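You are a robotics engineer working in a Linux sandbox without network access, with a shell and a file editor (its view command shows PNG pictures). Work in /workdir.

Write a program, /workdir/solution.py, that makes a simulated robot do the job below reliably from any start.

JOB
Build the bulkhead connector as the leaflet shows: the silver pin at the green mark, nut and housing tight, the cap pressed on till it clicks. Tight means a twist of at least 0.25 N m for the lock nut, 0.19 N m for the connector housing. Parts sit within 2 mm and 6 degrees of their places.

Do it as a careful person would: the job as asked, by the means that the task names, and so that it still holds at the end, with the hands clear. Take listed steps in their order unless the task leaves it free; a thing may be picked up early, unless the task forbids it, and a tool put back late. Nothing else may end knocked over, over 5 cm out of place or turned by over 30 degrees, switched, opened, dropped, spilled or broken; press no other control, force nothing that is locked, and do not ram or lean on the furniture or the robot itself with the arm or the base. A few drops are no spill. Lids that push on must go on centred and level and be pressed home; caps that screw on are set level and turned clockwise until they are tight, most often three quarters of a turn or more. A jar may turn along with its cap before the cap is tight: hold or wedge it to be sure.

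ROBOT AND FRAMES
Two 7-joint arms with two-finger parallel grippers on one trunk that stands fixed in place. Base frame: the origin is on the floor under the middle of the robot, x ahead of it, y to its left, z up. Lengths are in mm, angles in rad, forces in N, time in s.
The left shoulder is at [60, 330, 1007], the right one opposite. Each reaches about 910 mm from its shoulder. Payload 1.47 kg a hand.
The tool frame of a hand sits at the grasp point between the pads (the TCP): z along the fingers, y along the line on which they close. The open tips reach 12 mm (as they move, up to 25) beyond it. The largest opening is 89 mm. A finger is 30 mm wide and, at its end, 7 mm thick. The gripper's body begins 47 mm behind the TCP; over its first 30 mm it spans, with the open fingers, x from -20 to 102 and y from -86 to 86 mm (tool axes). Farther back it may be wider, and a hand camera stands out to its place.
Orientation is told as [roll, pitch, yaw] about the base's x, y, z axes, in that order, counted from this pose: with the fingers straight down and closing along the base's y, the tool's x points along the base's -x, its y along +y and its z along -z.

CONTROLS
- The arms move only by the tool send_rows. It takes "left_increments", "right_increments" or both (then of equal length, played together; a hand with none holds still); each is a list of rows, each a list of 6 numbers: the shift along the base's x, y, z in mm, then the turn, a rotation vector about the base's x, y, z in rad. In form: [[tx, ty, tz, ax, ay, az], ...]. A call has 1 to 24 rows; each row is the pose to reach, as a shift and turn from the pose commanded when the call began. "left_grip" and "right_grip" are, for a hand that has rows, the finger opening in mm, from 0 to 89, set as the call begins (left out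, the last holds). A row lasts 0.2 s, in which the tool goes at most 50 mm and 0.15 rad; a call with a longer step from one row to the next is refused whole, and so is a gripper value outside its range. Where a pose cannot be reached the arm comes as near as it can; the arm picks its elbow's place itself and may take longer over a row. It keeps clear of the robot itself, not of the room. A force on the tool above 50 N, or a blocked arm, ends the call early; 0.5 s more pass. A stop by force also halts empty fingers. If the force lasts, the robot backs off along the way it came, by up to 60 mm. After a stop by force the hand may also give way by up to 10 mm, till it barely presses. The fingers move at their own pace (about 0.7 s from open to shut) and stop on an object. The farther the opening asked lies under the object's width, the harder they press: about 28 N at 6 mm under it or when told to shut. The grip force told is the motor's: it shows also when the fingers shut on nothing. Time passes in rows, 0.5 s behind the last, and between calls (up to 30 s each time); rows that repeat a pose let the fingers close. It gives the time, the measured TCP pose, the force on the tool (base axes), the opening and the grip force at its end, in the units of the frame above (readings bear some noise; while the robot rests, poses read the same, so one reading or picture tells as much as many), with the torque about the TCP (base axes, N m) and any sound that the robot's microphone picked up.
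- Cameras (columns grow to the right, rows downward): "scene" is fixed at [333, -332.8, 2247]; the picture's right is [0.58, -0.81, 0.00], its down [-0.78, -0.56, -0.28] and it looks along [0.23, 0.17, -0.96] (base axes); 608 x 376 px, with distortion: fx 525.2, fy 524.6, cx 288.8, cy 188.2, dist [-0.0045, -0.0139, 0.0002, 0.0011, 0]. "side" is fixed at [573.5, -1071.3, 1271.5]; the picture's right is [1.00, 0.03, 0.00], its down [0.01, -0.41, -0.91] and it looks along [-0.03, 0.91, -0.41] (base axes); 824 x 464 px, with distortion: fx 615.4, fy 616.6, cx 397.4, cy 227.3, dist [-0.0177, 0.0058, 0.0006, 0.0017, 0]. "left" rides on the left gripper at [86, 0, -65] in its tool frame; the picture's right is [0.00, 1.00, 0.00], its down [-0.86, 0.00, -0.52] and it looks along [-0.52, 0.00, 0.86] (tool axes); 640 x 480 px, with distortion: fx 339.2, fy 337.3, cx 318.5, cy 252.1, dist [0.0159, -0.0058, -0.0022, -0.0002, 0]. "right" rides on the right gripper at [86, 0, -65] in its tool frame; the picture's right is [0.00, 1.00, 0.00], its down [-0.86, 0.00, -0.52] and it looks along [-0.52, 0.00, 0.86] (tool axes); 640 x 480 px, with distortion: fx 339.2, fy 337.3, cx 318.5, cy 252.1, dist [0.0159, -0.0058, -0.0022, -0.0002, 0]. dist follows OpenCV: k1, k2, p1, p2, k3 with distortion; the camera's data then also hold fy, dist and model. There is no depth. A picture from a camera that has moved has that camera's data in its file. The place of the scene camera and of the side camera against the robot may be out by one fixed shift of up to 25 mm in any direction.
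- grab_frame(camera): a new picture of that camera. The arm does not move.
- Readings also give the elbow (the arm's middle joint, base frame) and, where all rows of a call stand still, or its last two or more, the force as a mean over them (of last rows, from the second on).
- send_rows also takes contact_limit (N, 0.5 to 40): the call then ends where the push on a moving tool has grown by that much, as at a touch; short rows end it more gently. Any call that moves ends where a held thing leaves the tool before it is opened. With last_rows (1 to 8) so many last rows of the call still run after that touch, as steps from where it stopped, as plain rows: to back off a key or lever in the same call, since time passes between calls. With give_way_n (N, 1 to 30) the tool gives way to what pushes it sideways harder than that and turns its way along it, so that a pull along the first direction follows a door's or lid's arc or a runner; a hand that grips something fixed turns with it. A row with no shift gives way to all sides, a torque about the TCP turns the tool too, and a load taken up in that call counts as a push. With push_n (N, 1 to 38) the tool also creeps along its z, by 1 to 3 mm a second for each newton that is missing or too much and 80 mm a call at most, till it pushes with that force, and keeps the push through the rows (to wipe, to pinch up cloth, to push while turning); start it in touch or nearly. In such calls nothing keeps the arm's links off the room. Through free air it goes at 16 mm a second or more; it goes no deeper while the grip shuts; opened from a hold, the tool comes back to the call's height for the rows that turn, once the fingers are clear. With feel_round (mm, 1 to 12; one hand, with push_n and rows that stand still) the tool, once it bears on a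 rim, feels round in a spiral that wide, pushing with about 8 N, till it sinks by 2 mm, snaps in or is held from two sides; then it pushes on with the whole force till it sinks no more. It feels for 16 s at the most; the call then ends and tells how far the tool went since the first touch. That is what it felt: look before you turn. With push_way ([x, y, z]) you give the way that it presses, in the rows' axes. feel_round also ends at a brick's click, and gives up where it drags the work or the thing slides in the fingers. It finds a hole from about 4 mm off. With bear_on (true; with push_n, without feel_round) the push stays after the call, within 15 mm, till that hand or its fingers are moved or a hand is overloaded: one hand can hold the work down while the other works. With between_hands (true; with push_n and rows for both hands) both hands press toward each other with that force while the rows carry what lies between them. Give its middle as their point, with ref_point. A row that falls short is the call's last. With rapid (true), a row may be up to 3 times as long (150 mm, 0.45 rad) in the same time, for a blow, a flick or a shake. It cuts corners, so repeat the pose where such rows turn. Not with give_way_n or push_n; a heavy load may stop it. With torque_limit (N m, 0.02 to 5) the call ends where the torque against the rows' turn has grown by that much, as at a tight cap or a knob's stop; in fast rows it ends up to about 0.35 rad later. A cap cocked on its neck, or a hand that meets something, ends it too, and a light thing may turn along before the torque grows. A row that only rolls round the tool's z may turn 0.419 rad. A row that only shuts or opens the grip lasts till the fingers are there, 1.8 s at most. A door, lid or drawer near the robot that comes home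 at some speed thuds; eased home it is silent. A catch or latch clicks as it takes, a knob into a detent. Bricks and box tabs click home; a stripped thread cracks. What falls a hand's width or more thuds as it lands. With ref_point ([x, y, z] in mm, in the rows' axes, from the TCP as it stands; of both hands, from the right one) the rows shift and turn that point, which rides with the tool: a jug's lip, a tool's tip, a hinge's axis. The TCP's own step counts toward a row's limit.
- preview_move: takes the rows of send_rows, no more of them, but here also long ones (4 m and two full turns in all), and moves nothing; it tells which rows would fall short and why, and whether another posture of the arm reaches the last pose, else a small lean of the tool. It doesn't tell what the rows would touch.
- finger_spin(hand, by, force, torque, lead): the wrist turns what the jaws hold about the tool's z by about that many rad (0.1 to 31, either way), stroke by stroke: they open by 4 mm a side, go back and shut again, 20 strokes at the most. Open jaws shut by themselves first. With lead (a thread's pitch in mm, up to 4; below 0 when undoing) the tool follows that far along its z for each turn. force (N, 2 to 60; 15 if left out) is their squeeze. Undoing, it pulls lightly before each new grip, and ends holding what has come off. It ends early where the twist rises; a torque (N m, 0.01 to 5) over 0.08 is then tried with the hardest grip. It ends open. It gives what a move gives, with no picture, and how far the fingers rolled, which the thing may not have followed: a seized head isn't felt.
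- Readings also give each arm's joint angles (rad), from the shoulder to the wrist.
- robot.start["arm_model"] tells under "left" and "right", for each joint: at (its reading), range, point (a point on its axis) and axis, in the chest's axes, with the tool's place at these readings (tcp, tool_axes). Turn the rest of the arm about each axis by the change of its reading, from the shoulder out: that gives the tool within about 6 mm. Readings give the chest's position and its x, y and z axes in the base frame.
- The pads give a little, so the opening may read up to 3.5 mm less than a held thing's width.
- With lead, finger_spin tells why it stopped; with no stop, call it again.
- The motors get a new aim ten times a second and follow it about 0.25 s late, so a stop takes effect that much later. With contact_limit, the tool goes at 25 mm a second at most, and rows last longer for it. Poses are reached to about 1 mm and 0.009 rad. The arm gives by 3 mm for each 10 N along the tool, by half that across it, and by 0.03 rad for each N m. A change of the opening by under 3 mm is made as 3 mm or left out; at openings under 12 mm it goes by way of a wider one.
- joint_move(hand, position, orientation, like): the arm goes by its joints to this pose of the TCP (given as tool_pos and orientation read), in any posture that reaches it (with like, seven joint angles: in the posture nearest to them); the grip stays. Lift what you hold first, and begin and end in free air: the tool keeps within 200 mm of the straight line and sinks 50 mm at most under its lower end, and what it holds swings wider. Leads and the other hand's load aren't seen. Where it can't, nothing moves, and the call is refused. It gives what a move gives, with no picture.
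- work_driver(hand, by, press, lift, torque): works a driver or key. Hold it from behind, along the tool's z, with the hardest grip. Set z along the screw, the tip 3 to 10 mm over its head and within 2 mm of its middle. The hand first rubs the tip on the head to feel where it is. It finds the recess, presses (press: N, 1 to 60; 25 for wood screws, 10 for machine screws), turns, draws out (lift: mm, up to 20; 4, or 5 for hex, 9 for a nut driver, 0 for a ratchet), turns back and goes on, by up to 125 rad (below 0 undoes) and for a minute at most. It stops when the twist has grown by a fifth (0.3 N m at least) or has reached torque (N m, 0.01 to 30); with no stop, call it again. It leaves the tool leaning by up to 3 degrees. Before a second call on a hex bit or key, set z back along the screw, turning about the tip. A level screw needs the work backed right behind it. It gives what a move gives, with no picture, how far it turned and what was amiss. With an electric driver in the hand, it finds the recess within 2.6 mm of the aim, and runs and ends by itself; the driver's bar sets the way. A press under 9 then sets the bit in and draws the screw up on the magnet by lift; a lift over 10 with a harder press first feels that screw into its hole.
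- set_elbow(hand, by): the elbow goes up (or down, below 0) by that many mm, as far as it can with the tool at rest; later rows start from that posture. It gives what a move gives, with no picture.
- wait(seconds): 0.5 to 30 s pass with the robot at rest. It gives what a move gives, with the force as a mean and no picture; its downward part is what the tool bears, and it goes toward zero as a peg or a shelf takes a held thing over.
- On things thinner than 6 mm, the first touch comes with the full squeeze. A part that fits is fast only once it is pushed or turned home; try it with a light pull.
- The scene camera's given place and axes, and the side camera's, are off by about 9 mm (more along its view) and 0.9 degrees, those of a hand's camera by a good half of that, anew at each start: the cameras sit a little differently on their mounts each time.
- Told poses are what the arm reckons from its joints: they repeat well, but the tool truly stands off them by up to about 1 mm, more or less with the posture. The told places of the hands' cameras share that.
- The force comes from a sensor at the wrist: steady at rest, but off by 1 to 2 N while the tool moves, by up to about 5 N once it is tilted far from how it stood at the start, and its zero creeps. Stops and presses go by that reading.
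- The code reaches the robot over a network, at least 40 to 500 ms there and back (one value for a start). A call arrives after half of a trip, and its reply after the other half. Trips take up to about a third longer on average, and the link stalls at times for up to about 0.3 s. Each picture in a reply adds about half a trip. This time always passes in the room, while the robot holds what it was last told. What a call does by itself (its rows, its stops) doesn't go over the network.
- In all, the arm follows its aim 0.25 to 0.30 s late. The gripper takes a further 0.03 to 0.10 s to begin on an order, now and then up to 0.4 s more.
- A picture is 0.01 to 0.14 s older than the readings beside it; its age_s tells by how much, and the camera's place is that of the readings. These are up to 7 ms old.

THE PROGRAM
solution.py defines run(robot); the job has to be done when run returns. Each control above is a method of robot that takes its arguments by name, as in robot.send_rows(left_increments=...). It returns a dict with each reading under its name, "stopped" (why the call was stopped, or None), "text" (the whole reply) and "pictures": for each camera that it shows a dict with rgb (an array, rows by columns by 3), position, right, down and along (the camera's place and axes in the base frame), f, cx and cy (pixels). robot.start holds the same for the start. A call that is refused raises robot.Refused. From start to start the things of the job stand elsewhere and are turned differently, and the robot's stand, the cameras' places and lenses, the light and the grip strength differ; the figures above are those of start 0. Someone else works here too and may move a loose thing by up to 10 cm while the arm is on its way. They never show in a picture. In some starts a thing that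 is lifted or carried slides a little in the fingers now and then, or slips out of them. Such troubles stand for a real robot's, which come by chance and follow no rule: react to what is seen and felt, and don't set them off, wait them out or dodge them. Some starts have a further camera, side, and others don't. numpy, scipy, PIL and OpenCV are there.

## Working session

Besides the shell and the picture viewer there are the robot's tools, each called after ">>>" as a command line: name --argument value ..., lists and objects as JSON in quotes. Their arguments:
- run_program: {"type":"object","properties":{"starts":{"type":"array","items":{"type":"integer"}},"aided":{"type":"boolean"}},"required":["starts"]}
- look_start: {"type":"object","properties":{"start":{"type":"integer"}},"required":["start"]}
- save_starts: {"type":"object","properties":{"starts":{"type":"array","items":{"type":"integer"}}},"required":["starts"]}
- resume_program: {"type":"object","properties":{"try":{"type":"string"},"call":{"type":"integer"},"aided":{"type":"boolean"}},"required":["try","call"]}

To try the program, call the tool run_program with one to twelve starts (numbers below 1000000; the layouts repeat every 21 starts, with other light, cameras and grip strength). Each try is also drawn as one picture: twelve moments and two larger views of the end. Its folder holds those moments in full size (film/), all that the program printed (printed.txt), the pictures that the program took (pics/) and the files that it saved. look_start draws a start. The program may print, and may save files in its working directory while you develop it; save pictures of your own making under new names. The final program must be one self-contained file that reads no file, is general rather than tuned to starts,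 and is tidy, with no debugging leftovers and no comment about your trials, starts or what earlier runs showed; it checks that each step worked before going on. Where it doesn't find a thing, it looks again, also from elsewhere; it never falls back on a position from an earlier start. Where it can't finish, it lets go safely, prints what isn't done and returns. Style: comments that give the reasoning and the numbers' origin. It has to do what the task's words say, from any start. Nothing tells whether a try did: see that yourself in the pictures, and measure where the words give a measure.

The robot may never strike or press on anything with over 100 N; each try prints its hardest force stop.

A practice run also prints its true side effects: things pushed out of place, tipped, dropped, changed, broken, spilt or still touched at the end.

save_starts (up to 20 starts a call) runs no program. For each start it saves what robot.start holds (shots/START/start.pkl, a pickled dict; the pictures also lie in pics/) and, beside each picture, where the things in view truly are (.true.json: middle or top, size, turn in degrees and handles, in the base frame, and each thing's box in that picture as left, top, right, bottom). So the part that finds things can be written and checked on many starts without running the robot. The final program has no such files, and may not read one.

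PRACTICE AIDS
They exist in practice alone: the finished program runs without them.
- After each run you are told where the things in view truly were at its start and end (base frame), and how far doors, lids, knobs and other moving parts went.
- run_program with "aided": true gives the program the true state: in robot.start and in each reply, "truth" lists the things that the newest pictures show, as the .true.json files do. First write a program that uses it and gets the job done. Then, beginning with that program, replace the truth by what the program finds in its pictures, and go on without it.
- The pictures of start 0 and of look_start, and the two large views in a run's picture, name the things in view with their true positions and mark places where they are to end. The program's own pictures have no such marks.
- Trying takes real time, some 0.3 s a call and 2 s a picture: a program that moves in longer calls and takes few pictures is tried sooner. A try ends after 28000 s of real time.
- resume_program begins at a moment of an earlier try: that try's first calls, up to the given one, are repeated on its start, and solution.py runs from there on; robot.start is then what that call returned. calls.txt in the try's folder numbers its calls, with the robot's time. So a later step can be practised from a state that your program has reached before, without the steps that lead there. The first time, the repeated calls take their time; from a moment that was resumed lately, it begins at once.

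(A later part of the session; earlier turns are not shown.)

```bash
cd /workdir; cat src/d_things.py src/e_find.py src/e_gone.py
```

```text
# ---------------------------------------------------------------------------------------------
# The things of the job. Sizes and colours were measured in close pictures, heights by touch.
# A thing's frame has its origin in the middle of its underside.
# ---------------------------------------------------------------------------------------------

BENCH = 740.0
BENCH_X, BENCH_Y = (480, 1020), (-660, 620)  # the part of the bench that is searched
PITCH_CIRCLE = 12.4  # radius on which the six pins stand
KEY = -90.0  # heading of the green mark in the fixture's frame when the two key flats meet
THREAD = 2.0  # pitch of the barrel's thread

# The fixture's frame has x pointing away from the barrel's key flat, which faces the robot.
PLATE = Shape((0, 0, 1), 80, [rectangle(44, 44, 23.6), rectangle(32.35, 32.35, 23.6, inward=True)])
FLANGE = Shape((0, 1, 0), 50, [circle(2.0, 24, True, corner[:2])
                               for corner in lattice([-25.8, 25.8], [-25.8, 25.8], [0])])
SLOTS = lattice([-20, 20], [-36, 0, 36], [4])  # where the pins' feet stand in the rack
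RACK_TOP = 29.0
RACK = Shape((1, 0, -0.3), 50,
             [rectangle(38, 54, RACK_TOP)] + [circle(3.7, RACK_TOP, True, slot[:2]) for slot in SLOTS])


def six_holes(radius, height):
    return [circle(radius, height, True, PITCH_CIRCLE * level(a)[:2]) for a in range(0, 360, 60)]


@dataclass(eq=False)
class Part:
    """A loose part. Heights are those of its underside above the bench."""
    name: str
    shape: Shape
    paint: tuple  # colour of its top face
    face: float  # a radius at which the top face shows that colour all round
    bite: float  # how far above its underside the fingers' lowest corner grips it
    mouth: float  # height at which it meets what it goes onto or into
    rest: float  # height at which it then comes to rest
    start: float = 0.0  # height at which it lies ready
    period: float = 0.0  # it fits again when turned by this much; 0 if the turn does not matter
    floor: float = 0.0  # the fingers must stay above this height while they set it in
    pinch: float = 0.0  # thickness of its wall or shaft, if it is held by that
    squeeze: float = 7.0  # how far under its width the fingers are told to shut; 6 gives full force
    slide: float = 0.0  # how far it can slide down between the pads and still be held

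    @property
    def radius(self):
        return max(tube[1] for tube in self.shape.tubes)

    @property
    def height(self):
        return max(tube[3] for tube in self.shape.tubes)

    @property
    def width(self):
        return self.pinch or 2 * self.radius

    def cloud(self):
        """Points all over its outside."""
        return np.vstack([circle(outer, z)[::3, :3] for _, outer, low, high in self.shape.tubes
                          for z in span(low, high, 15)])

    def skin(self):
        """Points close together on its outer wall."""
        return np.vstack([circle(outer, z)[:, :3] for _, outer, low, high in self.shape.tubes
                          for z in span(low + 0.5, high - 0.5, 2.5)])

    def middle(self, pose):
        return pose.apply(self.height / 2 * UP)

    def bottom(self, pose):
        return pose.apply(self.cloud)[:, 2].min()

    def top(self, pose):
        return pose.apply(self.cloud)[:, 2].max()

    def resting(self, spot, axes):
        """The pose with these axes in which it just touches the mat, its middle over a spot."""
        pose = Pose(spot - self.height / 2 * axes[:, 2], axes)
        return pose.shifted((BENCH - self.bottom(pose)) * UP)

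    def upended(self, pose):
        return pose @ Pose(self.height * UP, np.diag([1.0, -1.0, -1.0]))


def pin_shape(length):
    """The flat end of a pin and the cone on its collar mirror the ceiling light."""
    return Shape((0.5, 0.5, 0), 90, [circle(1.7, length)],
                 [(0, 2.75, 0, 47), (0, 4.3, 47, 49), (0, 2.75, 49, length - 1)])


GASKET = Part("gasket", Shape((-0.5, -0.5, 0), 60, [], [(25, 29.1, 0, 4)]),
              (29, 34, 40), 27, bite=0.3, mouth=45, rest=24, start=14, floor=45.5, pinch=4)
NUT = Part("lock nut", Shape((1, 0, -0.3), 35, [circle(25.3, 9, True)], [(0, 28.6, 0, 9)]),
           (108, 121, 138), 27, bite=1.5, mouth=45, rest=36)
LOWER = Part("lower insert", Shape((0, 1, 0), 80, six_holes(3.0, 30), [(0, 21.1, 0, 31)], flat=18.5),
             (218, 233, 236), 4, bite=18, mouth=45, rest=24, period=360, floor=46)
EARTH = Part("silver pin", pin_shape(86),
             (150, 160, 180), 0, bite=55, mouth=55, rest=7, floor=95, pinch=5.5, slide=22)
GOLD = [replace(EARTH, name="gold pin", shape=pin_shape(83), paint=(115, 92, 38)) for _ in range(5)]
SEAL = Part("seal disc", Shape((1, 0, -0.6), 100, six_holes(4.5, 9), [(0, 20.75, 0, 9)]),
            (205, 112, 45), 4, bite=1.5, mouth=93, rest=55, period=60, squeeze=4)
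UPPER = Part("upper insert", Shape((-0.5, -0.5, 1), 60, six_holes(3.25, 14),
                                   [(0, 20.8, 0, 10), (0, 17.3, 10, 14)]),
             (47, 93, 212), 4, bite=1.5, mouth=93, rest=64, period=60)
HOUSING = Part("housing", Shape((0.5, 0.5, -0.7), 40, [circle(23.85, 60), circle(21.7, 60, True)],
                                [(0, 27.9, 0, 36), (0, 23.7, 36, 60)]),
               (92, 105, 76), 22.7, bite=15, mouth=93, rest=44, slide=22)
RING = Part("coding ring", Shape((1, -1, 0), 90, [circle(24.15, 10, True)], [(0, 27.6, 0, 10)]),
            (150, 49, 55), 25.8, bite=1.5, mouth=98, rest=74)
CAP = Part("cap", Shape((0.5, 0.5, -1), 120, [], [(0, 27.55, 0, 15)]),
           (210, 210, 62), 15, bite=2.5, mouth=98, rest=89)
PINS = (EARTH, *GOLD)
LOOSE = (GASKET, NUT, LOWER, SEAL, UPPER, HOUSING, RING, CAP)
WHITE_PLATE = (195, 203, 215)
GREY_RACK = (165, 175, 182)
GREENNESS = (-0.5, 1, -0.5)


# ---------------------------------------------------------------------------------------------
# Finding things in a picture
# ---------------------------------------------------------------------------------------------

def likeness(colours, paint):
    """From 0 to 1: how near colours come to a paint, in hue strictly and in brightness loosely."""
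    paint, total = np.array(paint, float), colours.sum(axis=-1, keepdims=True) + 1.0
    hue = paint / paint.sum()
    allowed = 0.045 + 0.3 * np.linalg.norm(hue - 1 / 3)  # strong colours vary more
    off_hue = np.linalg.norm(colours / total - hue, axis=-1) / allowed
    off_light = np.log(total[..., 0] / paint.sum()) / (11 * allowed)
    return np.exp(-off_hue ** 2 - off_light ** 4)


def painted(view, points, paint):
    """The mean likeness to a paint of those points that the picture shows."""
    shown = points[view.shows(points)]
    return likeness(view.colours(shown), paint).mean() if len(shown) else 0.0


def likely_places(view, height, paint, on, off, count=4, cell=2.0):
    """Places where the picture, laid onto a level plane, has the paint at the points on and not at off."""
    xs, ys = span(*BENCH_X, cell), span(*BENCH_Y, cell)
    grid = np.stack(np.meshgrid(xs, ys, [height], indexing="ij"), -1)[:, :, 0]
    shown, colours = view.shows(grid), view.colours(grid)
    reach = int(np.abs(off[:, :2]).max() / cell) + 2
    kernel = np.zeros((2 * reach + 1,) * 2, np.float32)
    for points, weight in ((on, 1.0), (off, -1.0)):
        np.add.at(kernel, tuple(np.round(points[:, :2] / cell).astype(int).T + reach), weight / len(points))
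    score = cv2.filter2D((likeness(colours, paint) * shown).astype(np.float32), -1, kernel)
    # Things lie on the mat, unlike their pictures on the leaflet.
    mat = (likeness(colours, MAT) * shown).astype(np.float32)
    window = (2 * reach + 25,) * 2
    score *= cv2.blur(mat, window) > 0.2 * cv2.blur(shown.astype(np.float32), window)
    peaks = (score == ndimage.maximum_filter(score, 25)) & (score > 0.08)
    return grid[peaks][np.argsort(-score[peaks])[:count]]


def around(pose, reach, step, turns=(0,)):
    """The pose itself first, then level shifts and turns of it."""
    shifts = lattice(span(-reach, reach, step), span(-reach, reach, step), [0])
    return [pose] + [Pose(pose.at + shift, axes) for axes in [spin(turn) @ pose.axes for turn in turns]
                     for shift in shifts]


def find_block(view, shape, paint, on, off):
    """The fixture's plate or the rack: both are bolted down roughly square to the bench."""
    found = []
    for place in likely_places(view, BENCH + on[0, 2], paint, on, off):
        pose = Pose(np.r_[place[:2], BENCH])
        pose = best_pose(view, shape, around(pose, 9, 3, range(-24, 25, 4)), width=3)
        pose, support = fit([view], shape, pose, (3, 3, 8, 0.5, 0.5, 3))
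        if support > 0.6 and view.shows(pose.apply(on)).all():
            found.append((support, pose))
    return max(found, key=lambda item: item[0], default=(0, None))


def find_plate(view):
    return find_block(view, PLATE, WHITE_PLATE, rectangle(38, 38, 23.6)[:, :3],
                      np.vstack([rectangle(50, 50, 23.6), rectangle(27, 27, 23.6)])[:, :3])


def find_rack(view):
    return find_block(view, RACK, GREY_RACK, rectangle(33, 49, RACK_TOP)[:, :3], rectangle(46, 74, RACK_TOP)[:, :3])


def with_mark(view, pose):
    """The lower insert's pose turned by whole holes so that x points to its green mark, or None."""
    poses = [Pose(pose.at, pose.axes @ spin(turn)) for turn in range(0, 360, 60)]
    mark = lattice([16.5, 18], span(-5, 5, 1), [LOWER.height])
    green = np.array([view.colours(p.apply(mark)).mean(axis=0) @ GREENNESS for p in poses])
    second, most = np.sort(green - np.median(green))[-2:]
    return poses[np.argmax(green)] if most > max(15, 2 * second) else None


def face_points(part, beyond=0.0):
    return circle(part.face + beyond, part.height)[:, :3]


def check_part(view, part, pose, reach):
    """The part's true pose if it lies within reach of this one, and how well it shows there."""
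    turns = range(-30, 30, 6) if part.period else (0,)
    for step in (max(reach / 8, 1.5), 1.5):
        pose = best_pose(view, part.shape, around(pose, reach, step, turns), width=0.8 * step)
        reach = step
    if part is LOWER:
        pose = with_mark(view, pose)
        if pose is None:
            return 0.0, None
    pose, support = fit([view], part.shape, pose, (3, 3, 0.01, 0.01, 0.01, 5 if part.period else 0.01))
    face = pose.apply(face_points(part))
    if support < 0.4 or view.shows(face).mean() < 0.7 or painted(view, face, part.paint) < 0.25:
        return 0.0, None
    return support * view.shows(face).mean(), pose


def find_part(view, part, height, allowed=lambda place: True):
    """The best sighting of a part that lies at this height, anywhere in the picture."""
    beyond = part.radius + 6 - part.face
    on = face_points(part) if part.face > 10 else np.vstack([face_points(part), face_points(part, 14)])
    found = [check_part(view, part, Pose(np.r_[place[:2], height]), 8 + 0.3 * part.height)
             for place in likely_places(view, height + part.height, part.paint, on, face_points(part, beyond))
             if allowed(place)]
    return max(found, key=lambda item: item[0], default=(0, None))


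def pin_in(view, mouth):
    """The name of the pin that stands in the hole at this place, or None: an empty hole is black."""
    disc = mouth + circle(1.5, 0)[:, :3]
    if painted(view, disc, GOLD[0].paint) > 0.35:
        return GOLD[0].name
    return EARTH.name if np.median(view.colours(disc)) > 65 else None


# ---------------------------------------------------------------------------------------------
# Finding a part that has fallen, however it has come to lie
# ---------------------------------------------------------------------------------------------

def hue_of(colours):
    return colours / (np.sum(colours, axis=-1, keepdims=True) + 1.0)


class Evidence:
    """What a view tells about a part: for each pixel 1 if it seems to show there, -1 if not, else 0.

    It shows where the colour suits it and, given an earlier view from the same place, has changed.
    Beyond the mat and around the doubtful points other things may have that colour or explain the change."""

    def __init__(self, view, part, doubtful, before=None):
        rgb = cv2.GaussianBlur(view.rgb, (0, 0), 0.6)
        off_part, off_mat = (np.linalg.norm(hue_of(rgb) - hue_of(np.array(paint)), axis=-1)
                             for paint in (part.paint, MAT))
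        suits = np.clip((np.minimum(2 * off_mat, 0.16) - off_part) / 0.04, -1, 1)
        if part is GASKET:  # black has no hue to speak of
            suits = np.clip((70 - rgb.max(axis=-1)) / 12, -1, 1)
        if part is NUT:  # it mirrors the mat
            suits = np.maximum(suits, 0.1 * np.sign(0.05 - off_mat))
        shows = suits if before is None else np.minimum(suits, self._changed(view, rgb, before))
        doubt = np.ones(rgb.shape[:2], np.uint8)
        mat = cv2.findNonZero(cv2.erode((likeness(rgb, MAT) > 0.5).astype(np.uint8), np.ones((7, 7))))
        if mat is not None:
            cv2.fillConvexPoly(doubt, cv2.convexHull(mat), 0)
        doubtful = doubtful[view.inside(view.project(doubtful))]
        for pixel, depth in zip(view.project(doubtful), view.camera.inverse().apply(doubtful)[:, 2]):
            cv2.circle(doubt, tuple(pixel.astype(int)), int(5 * view.lens[0, 0] / max(depth, 50)), 1, -1)
        self.view = view
        self.inside = (np.where(doubt, np.minimum(suits, 0), shows) * view.free).astype(np.float32)
        self.inside[[0, -1]] = self.inside[:, [0, -1]] = 0
        # Edges, as complex numbers at twice their angle so that their sign does not matter.
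        down, right = np.gradient(np.log(rgb + 30), axis=(0, 1))
        grain = ((right + 1j * down) ** 2).sum(axis=-1)
        grain *= np.where(doubt, 1, cv2.dilate(shows, np.ones((7, 7))) > 0) * view.free / (np.abs(grain) + 0.1 ** 2)
        self.grain = np.dstack([grain.real, grain.imag]).astype(np.float32)

    @staticmethod
    def _changed(view, rgb, before):
        corners = view.camera.at * [1, 1, 0] + lattice([-150, 150], [-150, 150], [BENCH + 10])
        warp = cv2.getPerspectiveTransform(*(v.project(corners).astype(np.float32) for v in (before, view)))
        old = cv2.warpPerspective(cv2.GaussianBlur(before.rgb, (0, 0), 0.6), warp, tuple(view.size))
        near = np.ones((3, 3))  # the two pictures agree to a pixel
        ratio = np.maximum((rgb + 20) / (cv2.dilate(old, near) + 20), (cv2.erode(old, near) + 20) / (rgb + 20))
        return np.clip((ratio.max(axis=-1) - 1.15) / 0.07, -1, 1)

    def read(self, image, points, blur=0.5):
        return self.view.sample(cv2.GaussianBlur(image, (0, 0), blur), self.view.project(points))

    def outlined(self, points, tangents, blur=0.7):
        """From -1 to 1: how far the picture's edges run along these tangents rather than across."""
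        along = unit(self.view.project(points + tangents) - self.view.project(points)) @ [1, 1j]
        return -np.real((self.read(self.grain, points, blur) @ [1, -1j]) * along ** 2).mean(axis=-1)


def find_fallen(evidence, part, near=None):
    """In how many views a part shows at its likeliest pose, and that pose; anywhere, or near a place.

    A crowd of chance poses is improved by chance steps of shrinking size, keeping the best."""
    chance = np.random.default_rng(0)
    rims = [circle(radius, z) for *radii, low, high in part.shape.tubes for radius in radii if radius
            for z in (low, high)]
    rims = chance.permutation(np.vstack([*rims, *(() if part.period else part.shape.marks)]))[:120]
    skin, edge = (points - part.height / 2 * UP for points in (chance.permutation(part.skin)[:120], rims[:, :3]))
    places = (lattice(span(*BENCH_X, 5), span(*BENCH_Y, 5), BENCH + span(3, 63, 10)) if near is None
              else near + lattice(*[span(-45, 45, 3)] * 3))
    places = places[np.argsort(-sum(each.read(np.maximum(each.inside, 0), places) for each in evidence))[:300]]
    turns = Rotation.from_quat(chance.normal(size=(4000, 4)))
    middles = chance.choice(places, 4000) - turns.apply(chance.choice(skin, 4000))
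    for spread in np.geomspace(10, 0.4, 30):
        axes = turns.as_matrix().transpose(0, 2, 1)
        walls, edges = middles[:, None] + skin @ axes, middles[:, None] + edge @ axes
        scores = -0.05 * np.maximum(BENCH - walls[..., 2].min(axis=1), 0)
        if near is not None:
            scores -= 0.05 * np.maximum(np.linalg.norm(middles - near, axis=1) - 30, 0)
        for each in evidence:
            # While the steps are large, a miss must cost little, or thin parts would never be met.
            score = each.read(np.maximum(each.inside, -0.4 / spread), walls, 0.5 + spread / 4).mean(axis=1)
            if part in PINS:  # seen end on, it would fit into any speck
                score *= np.linalg.norm(np.cross(turns.apply(UP), unit(middles - each.view.camera.at)), axis=1)
            else:
                score += (1 + spread / 3) * each.outlined(edges, rims[:, 6:] @ axes, 0.5 + spread / 2)
            scores += score
        parents = np.tile(np.argsort(-scores)[:40], 12)
        steps = spread * chance.normal(size=(len(parents), 6)) * chance.uniform(size=(len(parents), 1))
        steps[:40] = 0
        middles = middles[parents] + steps[:, :3]
        turns = Rotation.from_rotvec(steps[:, 3:] / np.hypot(part.radius, part.height / 2)) * turns[parents]
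    pose = Pose(middles[0] - turns[0].apply(part.height / 2 * UP), turns[0].as_matrix())
    return sum(each.read(each.inside, pose.apply(part.skin)).mean()
               + (part not in PINS) * each.outlined(pose.apply(rims[:, :3]), rims[:, 6:] @ pose.axes.T)
               for each in evidence), pose


def right_way_up(evidence, part, pose):
    """Of a pose and its reverse, the one that has the green mark, the collar or the wide end in place."""
    def cue(pose):
        if part is LOWER:
            face = pose.apply(circle(17, part.height)[:, :3])
            return max(np.sort(each.view.colours(face) @ GREENNESS)[-3] for each in evidence)
        _, radius, low, _ = max(part.shape.tubes, key=lambda tube: tube[1])
        rings = pose.apply([circle(radius, low + z)[:, :3] for z in span(-3, 5, 1)])
        return sum(each.read(each.inside, rings) for each in evidence).mean(axis=1).max() + 2 * pose.axes[2, 2]

    return max(pose, part.upended(pose), key=cue)
```

```bash
cd /workdir; cat src/f_arm.py src/g_plan.py
```

```text
# ---------------------------------------------------------------------------------------------
# One arm
# ---------------------------------------------------------------------------------------------

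class Stuck(Exception):
    """The job cannot go on."""


class Missed(Exception):
    """This attempt at a part has failed and the hand is empty: look again and start over."""


# Lengths taken from the robot's arm model: shoulder to elbow, elbow to wrist, the wrist's
# sideways offset and from there to the TCP; the forearm's own axis is 12.75 degrees steeper.
UPPER_ARM, FOREARM, WRIST_OFFSET, HAND_LENGTH, FOREARM_BEND = 297.7, 351.2, 76.0, 246.0, 12.75
ROLL = 120.0  # the wrist rolls 150 degrees either way from pointing the camera outward
EASY_POSTURE = [0, 0.35, 0, 1.6, 0, 1.0, 0]  # elbow up, wrist in the middle of its ranges
READ_AXES = np.diag([-1.0, 1.0, -1.0])  # the tool's axes at the orientation reading 0, 0, 0


class Arm:
    def __init__(self, robot, side):
        self.robot, self.side = robot, side
        self.sign = 1 if side == "left" else -1
        self.shoulder = np.array([60.0, 330.0 * self.sign, 1007.0])
        # So far out that the upper arm leans forward as it does at work; through the upright it may flip.
        self.parking = Pose(np.array([650.0, 470.0 * self.sign, 980.0]), hand_axes(0, 10))
        self.mount = CAMERA
        self.held = None  # (part, its pose in the tool frame)
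        self.heard = set()
        self._note(robot.start)

    def _note(self, reply):
        self.reply = reply
        axes = Rotation.from_euler("xyz", reply[self.side + "_orientation"]).as_matrix() @ READ_AXES
        self.tool = Pose(np.array(reply[self.side + "_tool_pos"], float), axes)
        self.opening = reply[self.side + "_grip_width"]
        self.grip_force = reply[self.side + "_grip_force"]
        self.force = np.array(reply[self.side + "_ft_force"])
        self.twist = reply[self.side + "_moment"][2]  # positive while it resists a clockwise turn
        self.joints = reply[self.side + "_joint angles"]
        self.heard |= {sound for sound in ("snap", "crack") if sound in reply["text"]}

    @property
    def flipped(self):
        """Shoulder or wrist have gone over into their mirror posture, in which they soon meet a stop."""
        return abs(self.joints[2]) > 1.5 or self.joints[5] < 0.05

    def outward(self, place):
        return heading_of(place - self.shoulder)

    def spare(self, tool):
        """The reach that is left at a pose in mm, or less than 0 if the pose is not to be used."""
        along = tool.axes[:, 2]
        offset = tool.at - HAND_LENGTH * along - self.shoulder
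        wrist = offset - WRIST_OFFSET * unit(offset - (offset @ along) * along)
        reach = np.linalg.norm(wrist)
        if not 250 < reach < UPPER_ARM + FOREARM or tool.at[1] * self.sign < -200:
            return -1.0
        # If the upper arm passes the upright, at 80 degrees in this triangle, the shoulder drifts round.
        rise = np.arcsin(wrist[2] / reach)
        if rise + np.arccos((UPPER_ARM ** 2 + reach ** 2 - FOREARM ** 2) / (2 * UPPER_ARM * reach)) > np.radians(80):
            return -1.0
        # If the hand comes in line with the forearm, the wrist flips over and loses its reach.
        bend = np.arccos((FOREARM ** 2 + reach ** 2 - UPPER_ARM ** 2) / (2 * FOREARM * reach))
        slope = rise - bend - np.radians(FOREARM_BEND)
        forearm = np.cos(slope) * level(heading_of(wrist)) + np.sin(slope) * UP
        if forearm @ along > np.cos(np.radians(20)) or along[2] > forearm[2] and tool.axes[2, 0] > 0:
            return -1.0
        if abs(wrap(tool.yaw - self.outward(tool.at))) > ROLL + 1 or abs(tool.yaw) > 165:
            return -1.0
        return UPPER_ARM + FOREARM - reach

    def outlook(self, place, distance, turn=0.0, lean=31.0):
        """A pose in reach from which the camera aims at a place, as near the turn and lean as may be."""
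        for share, change in itertools.product((1, 0.75, 0.5), sorted(range(-24, 25, 3), key=abs)):
            axes = hand_axes(self.outward(place) + share * turn, lean + change)
            tool = Pose(place - axes @ self.mount.apply(distance * UP), axes)
            if self.spare(tool) > 20:
                return tool
        return None

    def look(self):
        picture = self.robot.grab_frame(camera=self.side)["pictures"][self.side]
        return View(picture, self)

    def follow(self, poses, opening=None, **options):
        """Go through these poses, one a row. True unless a limit stopped the arm."""
        if opening is not None:
            options[self.side + "_grip"] = float(np.clip(opening, 0, WIDE_OPEN))
        start = self.tool
        for first in range(0, len(poses), 22):
            batch = poses[first:first + 22]
            options[self.side + "_increments"] = [
                np.r_[pose.at - start.at, rotvec(pose.axes @ start.axes.T)].tolist() for pose in batch]
            self._note(self.robot.send_rows(**options))
            if self.reply["stopped"]:
                return False
            start = batch[-1]
        return True

    def glide(self, *goals, opening=None):
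        """Straight moves through free air that ease in and out, so that no corner is cut."""
        poses, start = [], self.tool
        for goal in goals:
            turn = abs(goal.yaw - start.yaw) + np.degrees(np.linalg.norm(start.swing_to(goal)))
            # The middle row is 1.6 times the mean, and must stay under 50 mm and 0.15 rad.
            rows = int(max(start.distance_to(goal) / 28, turn / 4.8, 1.5 * np.cbrt(start.distance_to(goal)))) + 1
            poses += [start.toward(goal, (1 - np.cos(np.pi * row / rows)) / 2) for row in range(1, rows + 1)]
            start = goal
        return self.follow(poses + [start], opening) and self.tool.distance_to(start) < 6

    def lower(self, goal, limit, step=1.5):
        """Creep straight down onto a pose. True if it got there, False if it touched something."""
        heights = span(0, max(self.tool.at[2] - goal.at[2], 0.1), step)[-2::-1]
        return self.follow([goal.shifted(height * UP) for height in heights], contact_limit=limit)

    def rise(self, height):
        return self.glide(self.tool.shifted(height * UP))

    def grip(self, opening):
        self.follow([self.tool], opening)

    def unwind(self):
        """From high up, go to the parking place by the joints, which takes them away from their stops."""
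        orientation = Rotation.from_matrix(self.parking.axes @ READ_AXES).as_euler("xyz")
        for _ in range(2):
            try:
                return self._note(self.robot.joint_move(hand=self.side, position=self.parking.at.tolist(),
                                                        orientation=orientation.tolist(), like=EASY_POSTURE))
            except self.robot.Refused:  # folded up, the arm has more ways to choose from
                self.glide(self.parking.shifted(-210 * level(self.outward(self.parking.at))))
        self.glide(self.parking)


# ---------------------------------------------------------------------------------------------
# Keeping clear of things, and choosing how to take them
# ---------------------------------------------------------------------------------------------

ON_ITS_SIDE = 50.0  # from this tilt on, a part is taken as one that lies


def block(pose, half_x, half_y, radius, top):
    """Something in the way: an upright box with rounded corners on the bench, as one row of numbers."""
    return np.r_[pose.at[:2], level(pose.yaw)[:2], half_x, half_y, radius, top]


def block_of(part, pose):
    axis = pose.axes[:, 2]
    return block(Pose(part.middle(pose), spin(heading_of(axis))), part.height / 2 * np.hypot(*axis[:2]), 0,
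                 part.radius, part.top(pose))


def gaps(points, blocks):
    """For each point and block: how far the point lies beside it, and how far above its top."""
    x, y, cos, sin, half_x, half_y, radius, top = blocks.T
    dx, dy = points[:, :1] - x, points[:, 1:2] - y
    out_x, out_y = np.abs(dx * cos + dy * sin) - half_x, np.abs(dy * cos - dx * sin) - half_y
    return np.sqrt(np.maximum(out_x, 0) ** 2 + np.maximum(out_y, 0) ** 2) - radius, points[:, 2:] - top


def clearance(points, blocks):
    beside, above = np.maximum(gaps(points, blocks), 0)
    return np.sqrt(np.min(beside ** 2 + above ** 2, initial=np.inf))


def lift_needed(points, blocks, margin):
    """How far these points must rise to pass over everything by the margin."""
    beside, above = gaps(points, blocks)
    return margin - np.min(above[beside < margin], initial=points[:, 2].min() - BENCH)


def filling(blocks):
    """Points all through the blocks."""
    grid = lattice(span(*BENCH_X, 4), span(*BENCH_Y, 4), [BENCH])
    beside, above = gaps(grid, blocks)
    heights = np.max(-above, axis=1, where=beside < 1, initial=-1)
    return np.vstack([grid[heights >= z] + z * UP for z in span(0, heights.max(), 8)])


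@dataclass
class Grasp:
    """A way to hold a part, how awkward it is, and the pose in which the part is to arrive."""
    arm: Arm
    part: Part
    source: Pose  # the part as the fingers shut on it
    hold: Pose  # the tool in the part's frame
    gap: float  # between each open finger and the part
    cost: float
    target: Pose = None

    @property
    def opening(self):
        return round(self.part.width + 2 * self.gap)

    def crowding(self, pose, blocks):
        """What it costs to have the open hand near other things. The fingertips may land on low ones."""
        hand = (pose @ self.hold).apply(hand_points(self.opening))
        low = hand[:, 2].min() + 3
        near = blocks[(blocks[:, -1] > low) & (np.linalg.norm(blocks[:, :2] - pose.at[:2], axis=1) < 350)]
        room = clearance(hand[hand[:, 2] < BENCH + 110], near)
        return (max(9 - room, 0) / 3) ** 2 if room > 1.5 and low > BENCH else np.inf


def pinching(part, place, cover, heading, lean):
    """The tool's pose when the fingers, shut on a part, reach down to this place.

    Leaning fingers reach lowest with one corner. That goes just behind the place, so that
    the pads cover about two thirds as much of what lies above it as upright ones would."""
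    axes = hand_axes(heading, lean)
    behind = np.clip(0.35 * cover / np.tan(np.radians(lean)), -13, 13)
    corner = place - behind * level(heading)
    return Pose(corner - axes @ [-np.copysign(PAD, lean), 0, tip_reach(part.width)], axes)


def end_holds(arm, part, source):
    """Ways to take a part that stands, if only roughly, on one end."""
    upright = source.tilt < 1
    downhill = 5 if upright else heading_of(source.axes.T @ -UP)
    for lean, turn in itertools.product((6, 12, 19, 25, 31, 38, 45, 52, 57), range(-180, 180, 10 if upright else 15)):
        heading = downhill + turn
        askew = source.tilt * np.sin(np.radians(turn))  # a propped part is best taken by its level diameter
        if abs(askew) > 25 or part is LOWER and upright and abs(wrap(heading, 180)) < 33:
            continue  # a pad that lands on or beside the key flat would turn it in the fingers
        if part is GASKET and lean < 19:
            continue  # only the corner of a finger fits into its curve
        # The gasket would fold if squeezed across, so it is pinched by its wall.
        for wall in (0,) if part is not GASKET else (arm.sign,) if upright else (1, -1):
            place = part.bite * UP + wall * part.face * level(heading + 90)
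            hold = pinching(part, place, part.height - part.bite, heading, lean)
            yield Grasp(arm, part, source, hold, 0, ((lean - 19) / 11) ** 2 + (askew / 10) ** 2)


def side_holds(arm, part, source):
    """Ways to take a part that lies on its side: across its axis, with the fingers down to below it."""
    axis = source.axes[:, 2]
    across = unit(np.cross(UP, axis))
    side = source.inverse() @ Pose(source.at, np.column_stack([axis, across, np.cross(axis, across)]))
    # A pin is taken beside its collar, best by the head, which the collar lifts off the mat.
    waists = (68, 29, 16) if part in PINS else (0.45 * part.height,)
    for (rank, along), heading, lean, skew in itertools.product(
            enumerate(waists), (0, 180), (-30, -19, 6, 19, 31, 38, 45, 52), (0, 25, -25, 45, -45)):
        cost = rank + ((lean - 10) / 30) ** 2 + (skew / 20) ** 2
        if part in PINS:  # pads that come at it askew swing it into line
            swung = nudged(source, np.array([0, 0, 0, 0, 0, skew]), pivot=along * UP) if skew else source
            hold = side @ pinching(part, [along, 0, -part.width / 2], 0.75 * part.width, heading, lean)
            yield Grasp(arm, part, swung, hold, 16 * np.tan(np.radians(abs(skew))), cost)
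        else:  # a thick part leaves room to lean the hand round its axis instead
            depth, rolled = 9 - abs(skew) / 9, Pose(np.zeros(3), rot([np.radians(0.6 * skew), 0, 0]))
            hold = side @ rolled @ pinching(part, [along, 0, -depth], 1.5 * depth, heading, lean)
            yield Grasp(arm, part, source, hold, 0, cost)


def strain(arm, tool):
    """What it costs to work at a pose: little with reach to spare and the wrist near its middle."""
    spare = min(arm.spare(tool), arm.spare(tool.shifted(70 * UP)))
    if spare < 1:
        return np.inf
    aside = wrap(tool.yaw - arm.outward(tool.at))
    return (aside / 70) ** 2 + (max(45 - spare, 0) / 15) ** 2 + max(14 - spare, 0)


def clear_grasps(arms, part, source, blocks, failed=()):
    """All ways to take a part as it lies without touching anything else; failed tool poses are shunned."""
    grasps, holds = [], side_holds if source.tilt > ON_ITS_SIDE else end_holds
    for way in itertools.chain(*(holds(arm, part, source) for arm in arms)):
        tool = way.source @ way.hold
        way.cost += strain(way.arm, tool)
        if way.cost == np.inf or way.gap and clearance(way.source.apply(part.skin), blocks) <= 0:
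            continue
        way.cost += 3 * sum(tool.distance_to(bad) < 8 and tool.angle_to(bad) < 15 for bad in failed)
        for gap in (4.5,) if part is GASKET else (7.0, 4.0):
            grasp = replace(way, gap=way.gap + gap, cost=way.cost + (7 - gap) / 3)
            grasp.cost += grasp.crowding(grasp.source, blocks)
            grasps += [grasp] * bool(grasp.cost < np.inf)
    return sorted(grasps, key=lambda grasp: grasp.cost)


def easiest(grasps, target, period, blocks):
    """The grasp that best brings its part to a target, which may be turned by whole periods; or None."""
    best, least = None, np.inf
    for grasp in itertools.takewhile(lambda grasp: grasp.cost < least, grasps):
        heading = (target @ grasp.hold).yaw
        for aside in (0, 40, -40, 75, -75, 110, -110) if period < 360 else (0,):
            turn = grasp.arm.outward(target.at) + aside - heading
            if period:
                turn -= wrap(turn, period)
            elif grasp.part in PINS:  # along or across the pitch circle, so that no miss ends in the next hole
                turn += wrap(target.yaw - heading - turn, 90)
            turned = Pose(target.at, spin(turn) @ target.axes)
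            cost = grasp.cost + strain(grasp.arm, turned @ grasp.hold)
            cost += grasp.crowding(turned, blocks) if cost < least else 0
            if cost < least:
                best, least = replace(grasp, target=turned, cost=cost), cost
    return best
```

```bash
cd /workdir; cat src/h_bench.py
```

```text
# ---------------------------------------------------------------------------------------------
# The bench: what stands where, and moving about above it
# ---------------------------------------------------------------------------------------------

# Places to look down on. The first four cover the bench; the rest show what fingers or tall
# things hid from there.
LOOKOUTS = [(700, 350), (700, 100), (700, -150), (700, -400),
            (620, -480), (800, -280), (600, -230), (820, -30), (580, 20), (800, 230), (600, 260), (680, 470)]
# Views of the plate for calibration: distance, turn, lean, and how far beside it the camera aims.
PLATE_VIEWS = [(230, 0, 25, 90), (215, 70, 22, 0), (225, 0, 4, 0), (215, -70, 22, 0), (230, 0, 25, -90)]
# Views of a fallen part from all sides: turn and lean.
ROUND_VIEWS = [(100, 0), (0, 0), (-100, 0), (0, 40)]


def on_bench(pose):
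    """The pose without the tilt and the height that a fit may have given it."""
    return Pose(np.r_[pose.at[:2], BENCH], spin(pose.yaw))


class Bench:
    def __init__(self, robot):
        self.arms = [Arm(robot, side) for side in ("left", "right")]
        self.fixture = self.shell = self.rack = self.stand = None
        self.lying = {}  # part that is not yet mounted -> its pose
        self.fallen = set()  # those of them that do not stand as they should
        self.first_views, self.first_parts = [], None  # the bench as it was found
        self.built = 45.0  # height of the connector so far

    def nearer_arm(self, place):
        return min(self.arms, key=lambda arm: np.linalg.norm(place - arm.shoulder))

    def furniture(self):
        return np.array([block(self.fixture, 44, 64, 6, BENCH + 24),
                         block(self.rack, 35, 63, 3, BENCH + 6), block(self.rack, 35, 51, 3, BENCH + RACK_TOP),
                         block(self.stand, 34, 48, 3, BENCH + 6), block(self.stand, 34, 14, 3, BENCH + 14)])

    def connector(self):
        return block(self.fixture, 0, 0, 29, BENCH + self.built)[None]

    def blocks(self, but=None, connector=True):
        """Everything in the way, but for one part and, if so wished, the connector."""
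        if self.stand is None:  # nothing is known yet: stay above the tallest thing, a pin in the rack
            return block(Pose(np.zeros(3)), 2000, 2000, 0, BENCH + 90)[None]
        return np.vstack([self.furniture(), *[self.connector()] * connector,
                          *(block_of(part, pose) for part, pose in self.lying.items() if part is not but)])

    def skins(self):
        """Points all over the connector and the loose parts."""
        return np.vstack([filling(self.connector())] + [pose.apply(part.skin) for part, pose in self.lying.items()])

    def free_spots(self, part, near):
        """Places on the mat with room for a part, the handiest first."""
        blocks, inward = self.blocks(but=part), -level(self.nearer_arm(near).outward(near))
        spots = list(lattice(span(580, 740, 20), span(-400, 400, 25), [BENCH]))
        spots.sort(key=lambda spot: np.linalg.norm(spot - near) + spot[0])
        # At the very end of its reach the hand leans so much that it can only bring a part a little nearer.
        nearer = [np.r_[near[:2], BENCH] + step * inward for step in (60, 45, 30) if near[0] > 820]
        room = max(part.radius, part.height / 2) + 22
        return [spot for spot in nearer + spots if clearance(spot[None], blocks) > room][:25]

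    def free_slots(self):
        return [slot for slot in self.rack.apply(SLOTS)
                if all(np.linalg.norm(slot - pose.at) > 6 for pose in self.lying.values())]

    def safe_height(self, arm, tool, opening=0):
        """The lowest height of the TCP at which the hand and what it holds clear everything here."""
        cloud = tool.apply(hand_points(round(max(arm.opening, opening))))
        if arm.held:
            part, held = arm.held
            cloud = np.vstack([cloud, (tool @ held).apply(part.cloud) - part.slide * UP])
        return tool.at[2] + lift_needed(cloud, self.blocks(), 12)

    def travel(self, arm, goal, opening=None):
        """Straight up, across no higher than need be, and straight down to the goal."""
        for other in self.arms:
            if other is not arm and other.tool.distance_to(other.parking) > 20:
                self.park(other)
        for again in range(3):
            way = 1 + arm.tool.distance_to(goal) + 2 * abs(goal.yaw - arm.tool.yaw)
            height = max(self.safe_height(arm, arm.tool.toward(goal, share), opening or 0)
                         for share in span(0, 1, 15 / way))
            risen = arm.tool.at[2] > height - 1 or arm.rise(height - arm.tool.at[2])
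            stops = [goal.shifted((height - goal.at[2]) * UP)] if goal.at[2] < height - 1 else []
            arrived = risen and arm.glide(*stops, goal, opening=opening)
            self.check_hold(arm)
            if arrived and (again or not arm.flipped):
                return
            self.park(arm)  # and start afresh from there
            arm.unwind()
        raise Stuck(f"the {arm.side} arm does not get to {np.round(goal.at)}")

    def park(self, arm):
        height = max(self.safe_height(arm, arm.tool.toward(arm.parking, share)) for share in span(0, 1, 0.04))
        if height > arm.tool.at[2]:
            arm.rise(height - arm.tool.at[2])
        if not arm.glide(arm.parking) or arm.flipped:
            arm.unwind()

    def check_hold(self, arm):
        """Notice a part that has left the fingers: they then shut further."""
        if arm.held:
            part = arm.held[0]
            if arm.opening < max(part.width - part.squeeze, 0) + 1 and arm.grip_force < 3 or arm.opening < 2:
                arm.held = None
                raise Missed(f"the {part.name} slipped out of the fingers")

    def look_at(self, place, distance, arm=None, turn=0.0, lean=31.0, opening=WIDE_OPEN):
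        arm = arm or self.nearer_arm(place)
        tool = arm.outlook(place, distance, turn, lean)
        if tool is None:
            return None
        self.travel(arm, tool.shifted(max(self.safe_height(arm, tool, opening) - tool.at[2], 0) * UP), opening)
        return arm.look()

    def overviews(self, lookouts):
        """Pictures of the bench, each taken only when it is asked for."""
        for x, y in lookouts:
            place = np.array([x, y, BENCH])
            arm = self.nearer_arm(place)
            view = self.look_at(place, 400, arm, turn=-arm.outward(place))
            if view:
                yield view

    def survey(self):
        """Calibrate both cameras, then find the fixture, the rack with its pins and all loose parts."""
        for arm in self.arms:
            arm.unwind()
        views = list(self.overviews(LOOKOUTS[:4]))
        self.fixture = self.shell = self.best_sighting(find_plate, views, "fixture")
        for arm in self.arms:
            self.calibrate(arm)
        self.rack = self.best_sighting(find_rack, views, "pin rack")
        for part in LOOSE:
            self.lying[part] = self.best_sighting(lambda view: self.find(view, part), views, part.name)
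        self.read_rack()
        self.stand = Pose(self.lying[GASKET].at, self.fixture.axes)
        self.first_views, self.first_parts = views[:4], self.skins()

    def best_sighting(self, find, views, name):
        """The best-borne-out find in the pictures; with none, more are taken and added."""
        found = max(map(find, views), key=lambda item: item[0])[1]
        more = self.overviews(LOOKOUTS[len(views):])
        while found is None:
            views.append(next(more, None))
            if views[-1] is None:
                raise Stuck(f"the {name} is nowhere to be seen")
            found = find(views[-1])[1]
        return found

    def find(self, view, part):
        def off_fixture(place):
            return np.hypot(*(place - self.fixture.at)[:2]) > 45

        support, pose = find_part(view, part, BENCH + part.start, off_fixture)
        if part is GASKET and self.stand and not (pose and pose.distance_to(self.stand) < 20):
            return find_part(view, part, BENCH, off_fixture)  # it has left its stand
        return support, pose

    def calibrate(self, arm):
        """Find how the camera really sits on the hand, from several views of the white plate."""
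        traces = []
        for distance, turn, lean, aside in PLATE_VIEWS:
            place = self.fixture.at + 24 * UP + aside * level(arm.outward(self.fixture.at) + 90)
            view = self.look_at(place, distance, arm, turn, lean)
            if view:
                pose = best_pose(view, PLATE, around(self.fixture, 27, 3), width=3)
                pose, support = fit([view], PLATE, pose, (5, 5, 10, 1, 1, 2))
                traces += [Trace(view, PLATE, pose, 2)] * bool(support > 0.5)
        if len(traces) < 4:
            raise Stuck(f"the {arm.side} camera does not show the fixture clearly")

        def plate(values):
            return nudged(self.fixture, np.r_[values[6:9], 0, 0, values[9]])

        def misses(values):
            arm.mount = nudged(CAMERA, values[:6])
            return np.concatenate([trace.misses(nudged(plate(values), error))
                                   for trace, error in zip(traces, values[10:].reshape(-1, 6))])

        # Unknown are the camera's mount, the plate's place and the arm's own small error at each view.
        slack = np.array([5, 5, 5, 0.5, 0.5, 0.5] + [15, 15, 0.3, 2] + [0.3, 0.3, 0.3, 0.1, 0.1, 0.1] * len(traces))
        self.fixture = on_bench(self.fixture)
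        rough = least_squares(lambda scaled: np.r_[misses(scaled * slack), scaled], 0 * slack).x * slack
        values = adjust(misses, slack, rough)
        if np.median(np.abs(misses(values))) > 0.6:
            raise Stuck(f"the {arm.side} camera cannot be calibrated")
        self.fixture = self.shell = on_bench(plate(values))

    def anchor(self, view, arm):
        """Measure fixture and shell anew in this picture, so that the arm's own errors drop out."""
        clouds = [self.shell.apply(np.vstack([circle(28, z)[:, :3] for z in (24, self.built)]))]
        if arm.held:
            clouds.append((view.tool @ arm.held[1]).apply(arm.held[0].cloud))
        view = view.without(*clouds)
        seat = self.fixture.inverse() @ self.shell
        fixture, support = fit([view], PLATE, self.fixture, (2, 2, 0.3, 0.01, 0.01, 0.7), reaches=(5, 2, 1.5))
        if support > 0.5:
            self.fixture = on_bench(fixture)
        # The shell has a millimetre of play in the fixture.
        shell, support = fit([view], FLANGE, self.fixture @ seat, (0.5, 0.5, 0.01, 0.01, 0.01, 0.7), reaches=(2, 1.5))
        self.shell = on_bench(shell) if support > 0.5 else self.fixture @ seat

    def read_rack(self):
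        """Tell the silver pin from the gold ones."""
        for lean in (10, 22, 0):  # seen aslant, each pin shows its length
            view = self.look_at(self.rack.at + 50 * UP, 190, lean=lean)
            if view is None:
                continue
            rack = best_pose(view, RACK, around(on_bench(self.rack), 12, 2), 2)
            rack, support = fit([view], RACK, rack, (3, 3, 0.3, 0.01, 0.01, 2))
            shaft = lattice([0], [0], span(30, 75, 2))
            gold = np.array([painted(view, rack.apply(slot + shaft), GOLD[0].paint) for slot in SLOTS])
            least, second = np.sort(gold)[:2]
            if support > 0.5 and least < 0.5 * second and second > 0.2:
                self.rack, self.lying[EARTH] = on_bench(rack), Pose(rack.apply(SLOTS[np.argmin(gold)]))
                others = sorted(rack.apply(np.delete(SLOTS, np.argmin(gold), 0)),
                                key=lambda place: np.linalg.norm(place - self.fixture.at))
                self.lying.update(zip(GOLD, map(Pose, others)))
                return
        raise Stuck("the silver pin cannot be told from the gold ones")

    def resight(self, part, view):
        """Where a part is in a last picture from just above, or None if it has been moved."""
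        last = self.lying[part]
        if part in PINS:  # it stands where its hole is
            rack, support = fit([view], RACK, self.rack, (2, 2, 0.3, 0.01, 0.01, 1))
            return Pose((rack @ self.rack.inverse() @ last).at, last.axes) if support > 0.4 else last
        pose = check_part(view, part, last, 8)[1]
        if pose is None or pose.distance_to(last) > 6:
            return None
        turn = wrap(pose.yaw - last.yaw, part.period or 360)
        return Pose(pose.at, spin(turn) @ last.axes) if abs(turn) < 10 else None

    def seek(self, part, last, trust=True):
        """Find a part that has been moved, put down or dropped. True if it is found.

        Mostly it stands upright near where it was last; without trust that is not assumed."""
        self.lying.pop(part, None)
        self.fallen.discard(part)
        glimpse = self.seek_upright(part, [np.clip(last[:2], (600, -520), (820, 480))])
        pose = glimpse if glimpse and trust and self.stands_free(part, glimpse) else self.seek_fallen(part)
        if pose is None:
            glimpse = glimpse or self.seek_upright(part, LOOKOUTS)
            pose = glimpse and part not in PINS and self.look_round(part, glimpse) or glimpse
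        if pose:
            self.lying[part] = pose
        return bool(pose)

    def stands_free(self, part, pose):
        """Whether a part can be at this pose; one that seems to be inside the furniture lies on it."""
        return part in PINS or clearance(pose.apply(part.height / 2 * UP + 0.8 * face_points(part) * [1, 1, 0]),
                                         self.furniture()) > 0

    def seek_upright(self, part, lookouts):
        if part not in PINS:
            return next(filter(None, (self.find(view, part)[1] for view in self.overviews(lookouts))), None)
        view = self.look_at(self.rack.at + RACK_TOP * UP, 200)
        self.rack = on_bench(fit([view], RACK, self.rack, (2, 2, 0.3, 0.01, 0.01, 1))[0])
        return next((Pose(slot) for slot in self.free_slots() if pin_in(view, np.r_[slot[:2], BENCH + RACK_TOP])), None)

    def seek_fallen(self, part):
        """Compare the bench with the first pictures of it, then go round what is new."""
        doubtful, evidence = np.vstack([self.first_parts, self.skins()]), []
        for before in self.first_views:
            self.travel(before.arm, before.tool, WIDE_OPEN)
            evidence.append(Evidence(before.arm.look(), part, doubtful, before))
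        shown, pose = find_fallen(evidence, part)
        return self.look_round(part, pose, evidence) if shown > 0.25 else None

    def look_round(self, part, pose, evidence=()):
        """The exact pose of a part that has been glimpsed at this one, from close pictures; or None."""
        doubtful = filling(self.blocks())
        self.lying[part] = pose  # so that the hand keeps clear of it
        views = [self.look_at(part.middle(pose), 190, turn=turn, lean=lean) for turn, lean in ROUND_VIEWS]
        views = list(filter(None, views))
        del self.lying[part]
        if not views:
            return None
        evidence = [*evidence, *(Evidence(view, part, doubtful) for view in views)]
        shown, pose = find_fallen(evidence, part, near=part.middle(pose))
        if shown < (0.6 if part in PINS else 1.9):  # a pin has no outline to add to its score
            return None
        pose = right_way_up(evidence, part, pose)
        if part not in PINS and pose.tilt < 3 and abs(pose.at[2] - BENCH) < 2.5:
            upright = max((check_part(view, part, on_bench(pose), 4) for view in views), key=lambda item: item[0])[1]
            if upright:
                return upright
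        self.fallen.add(part)
        return pose
```

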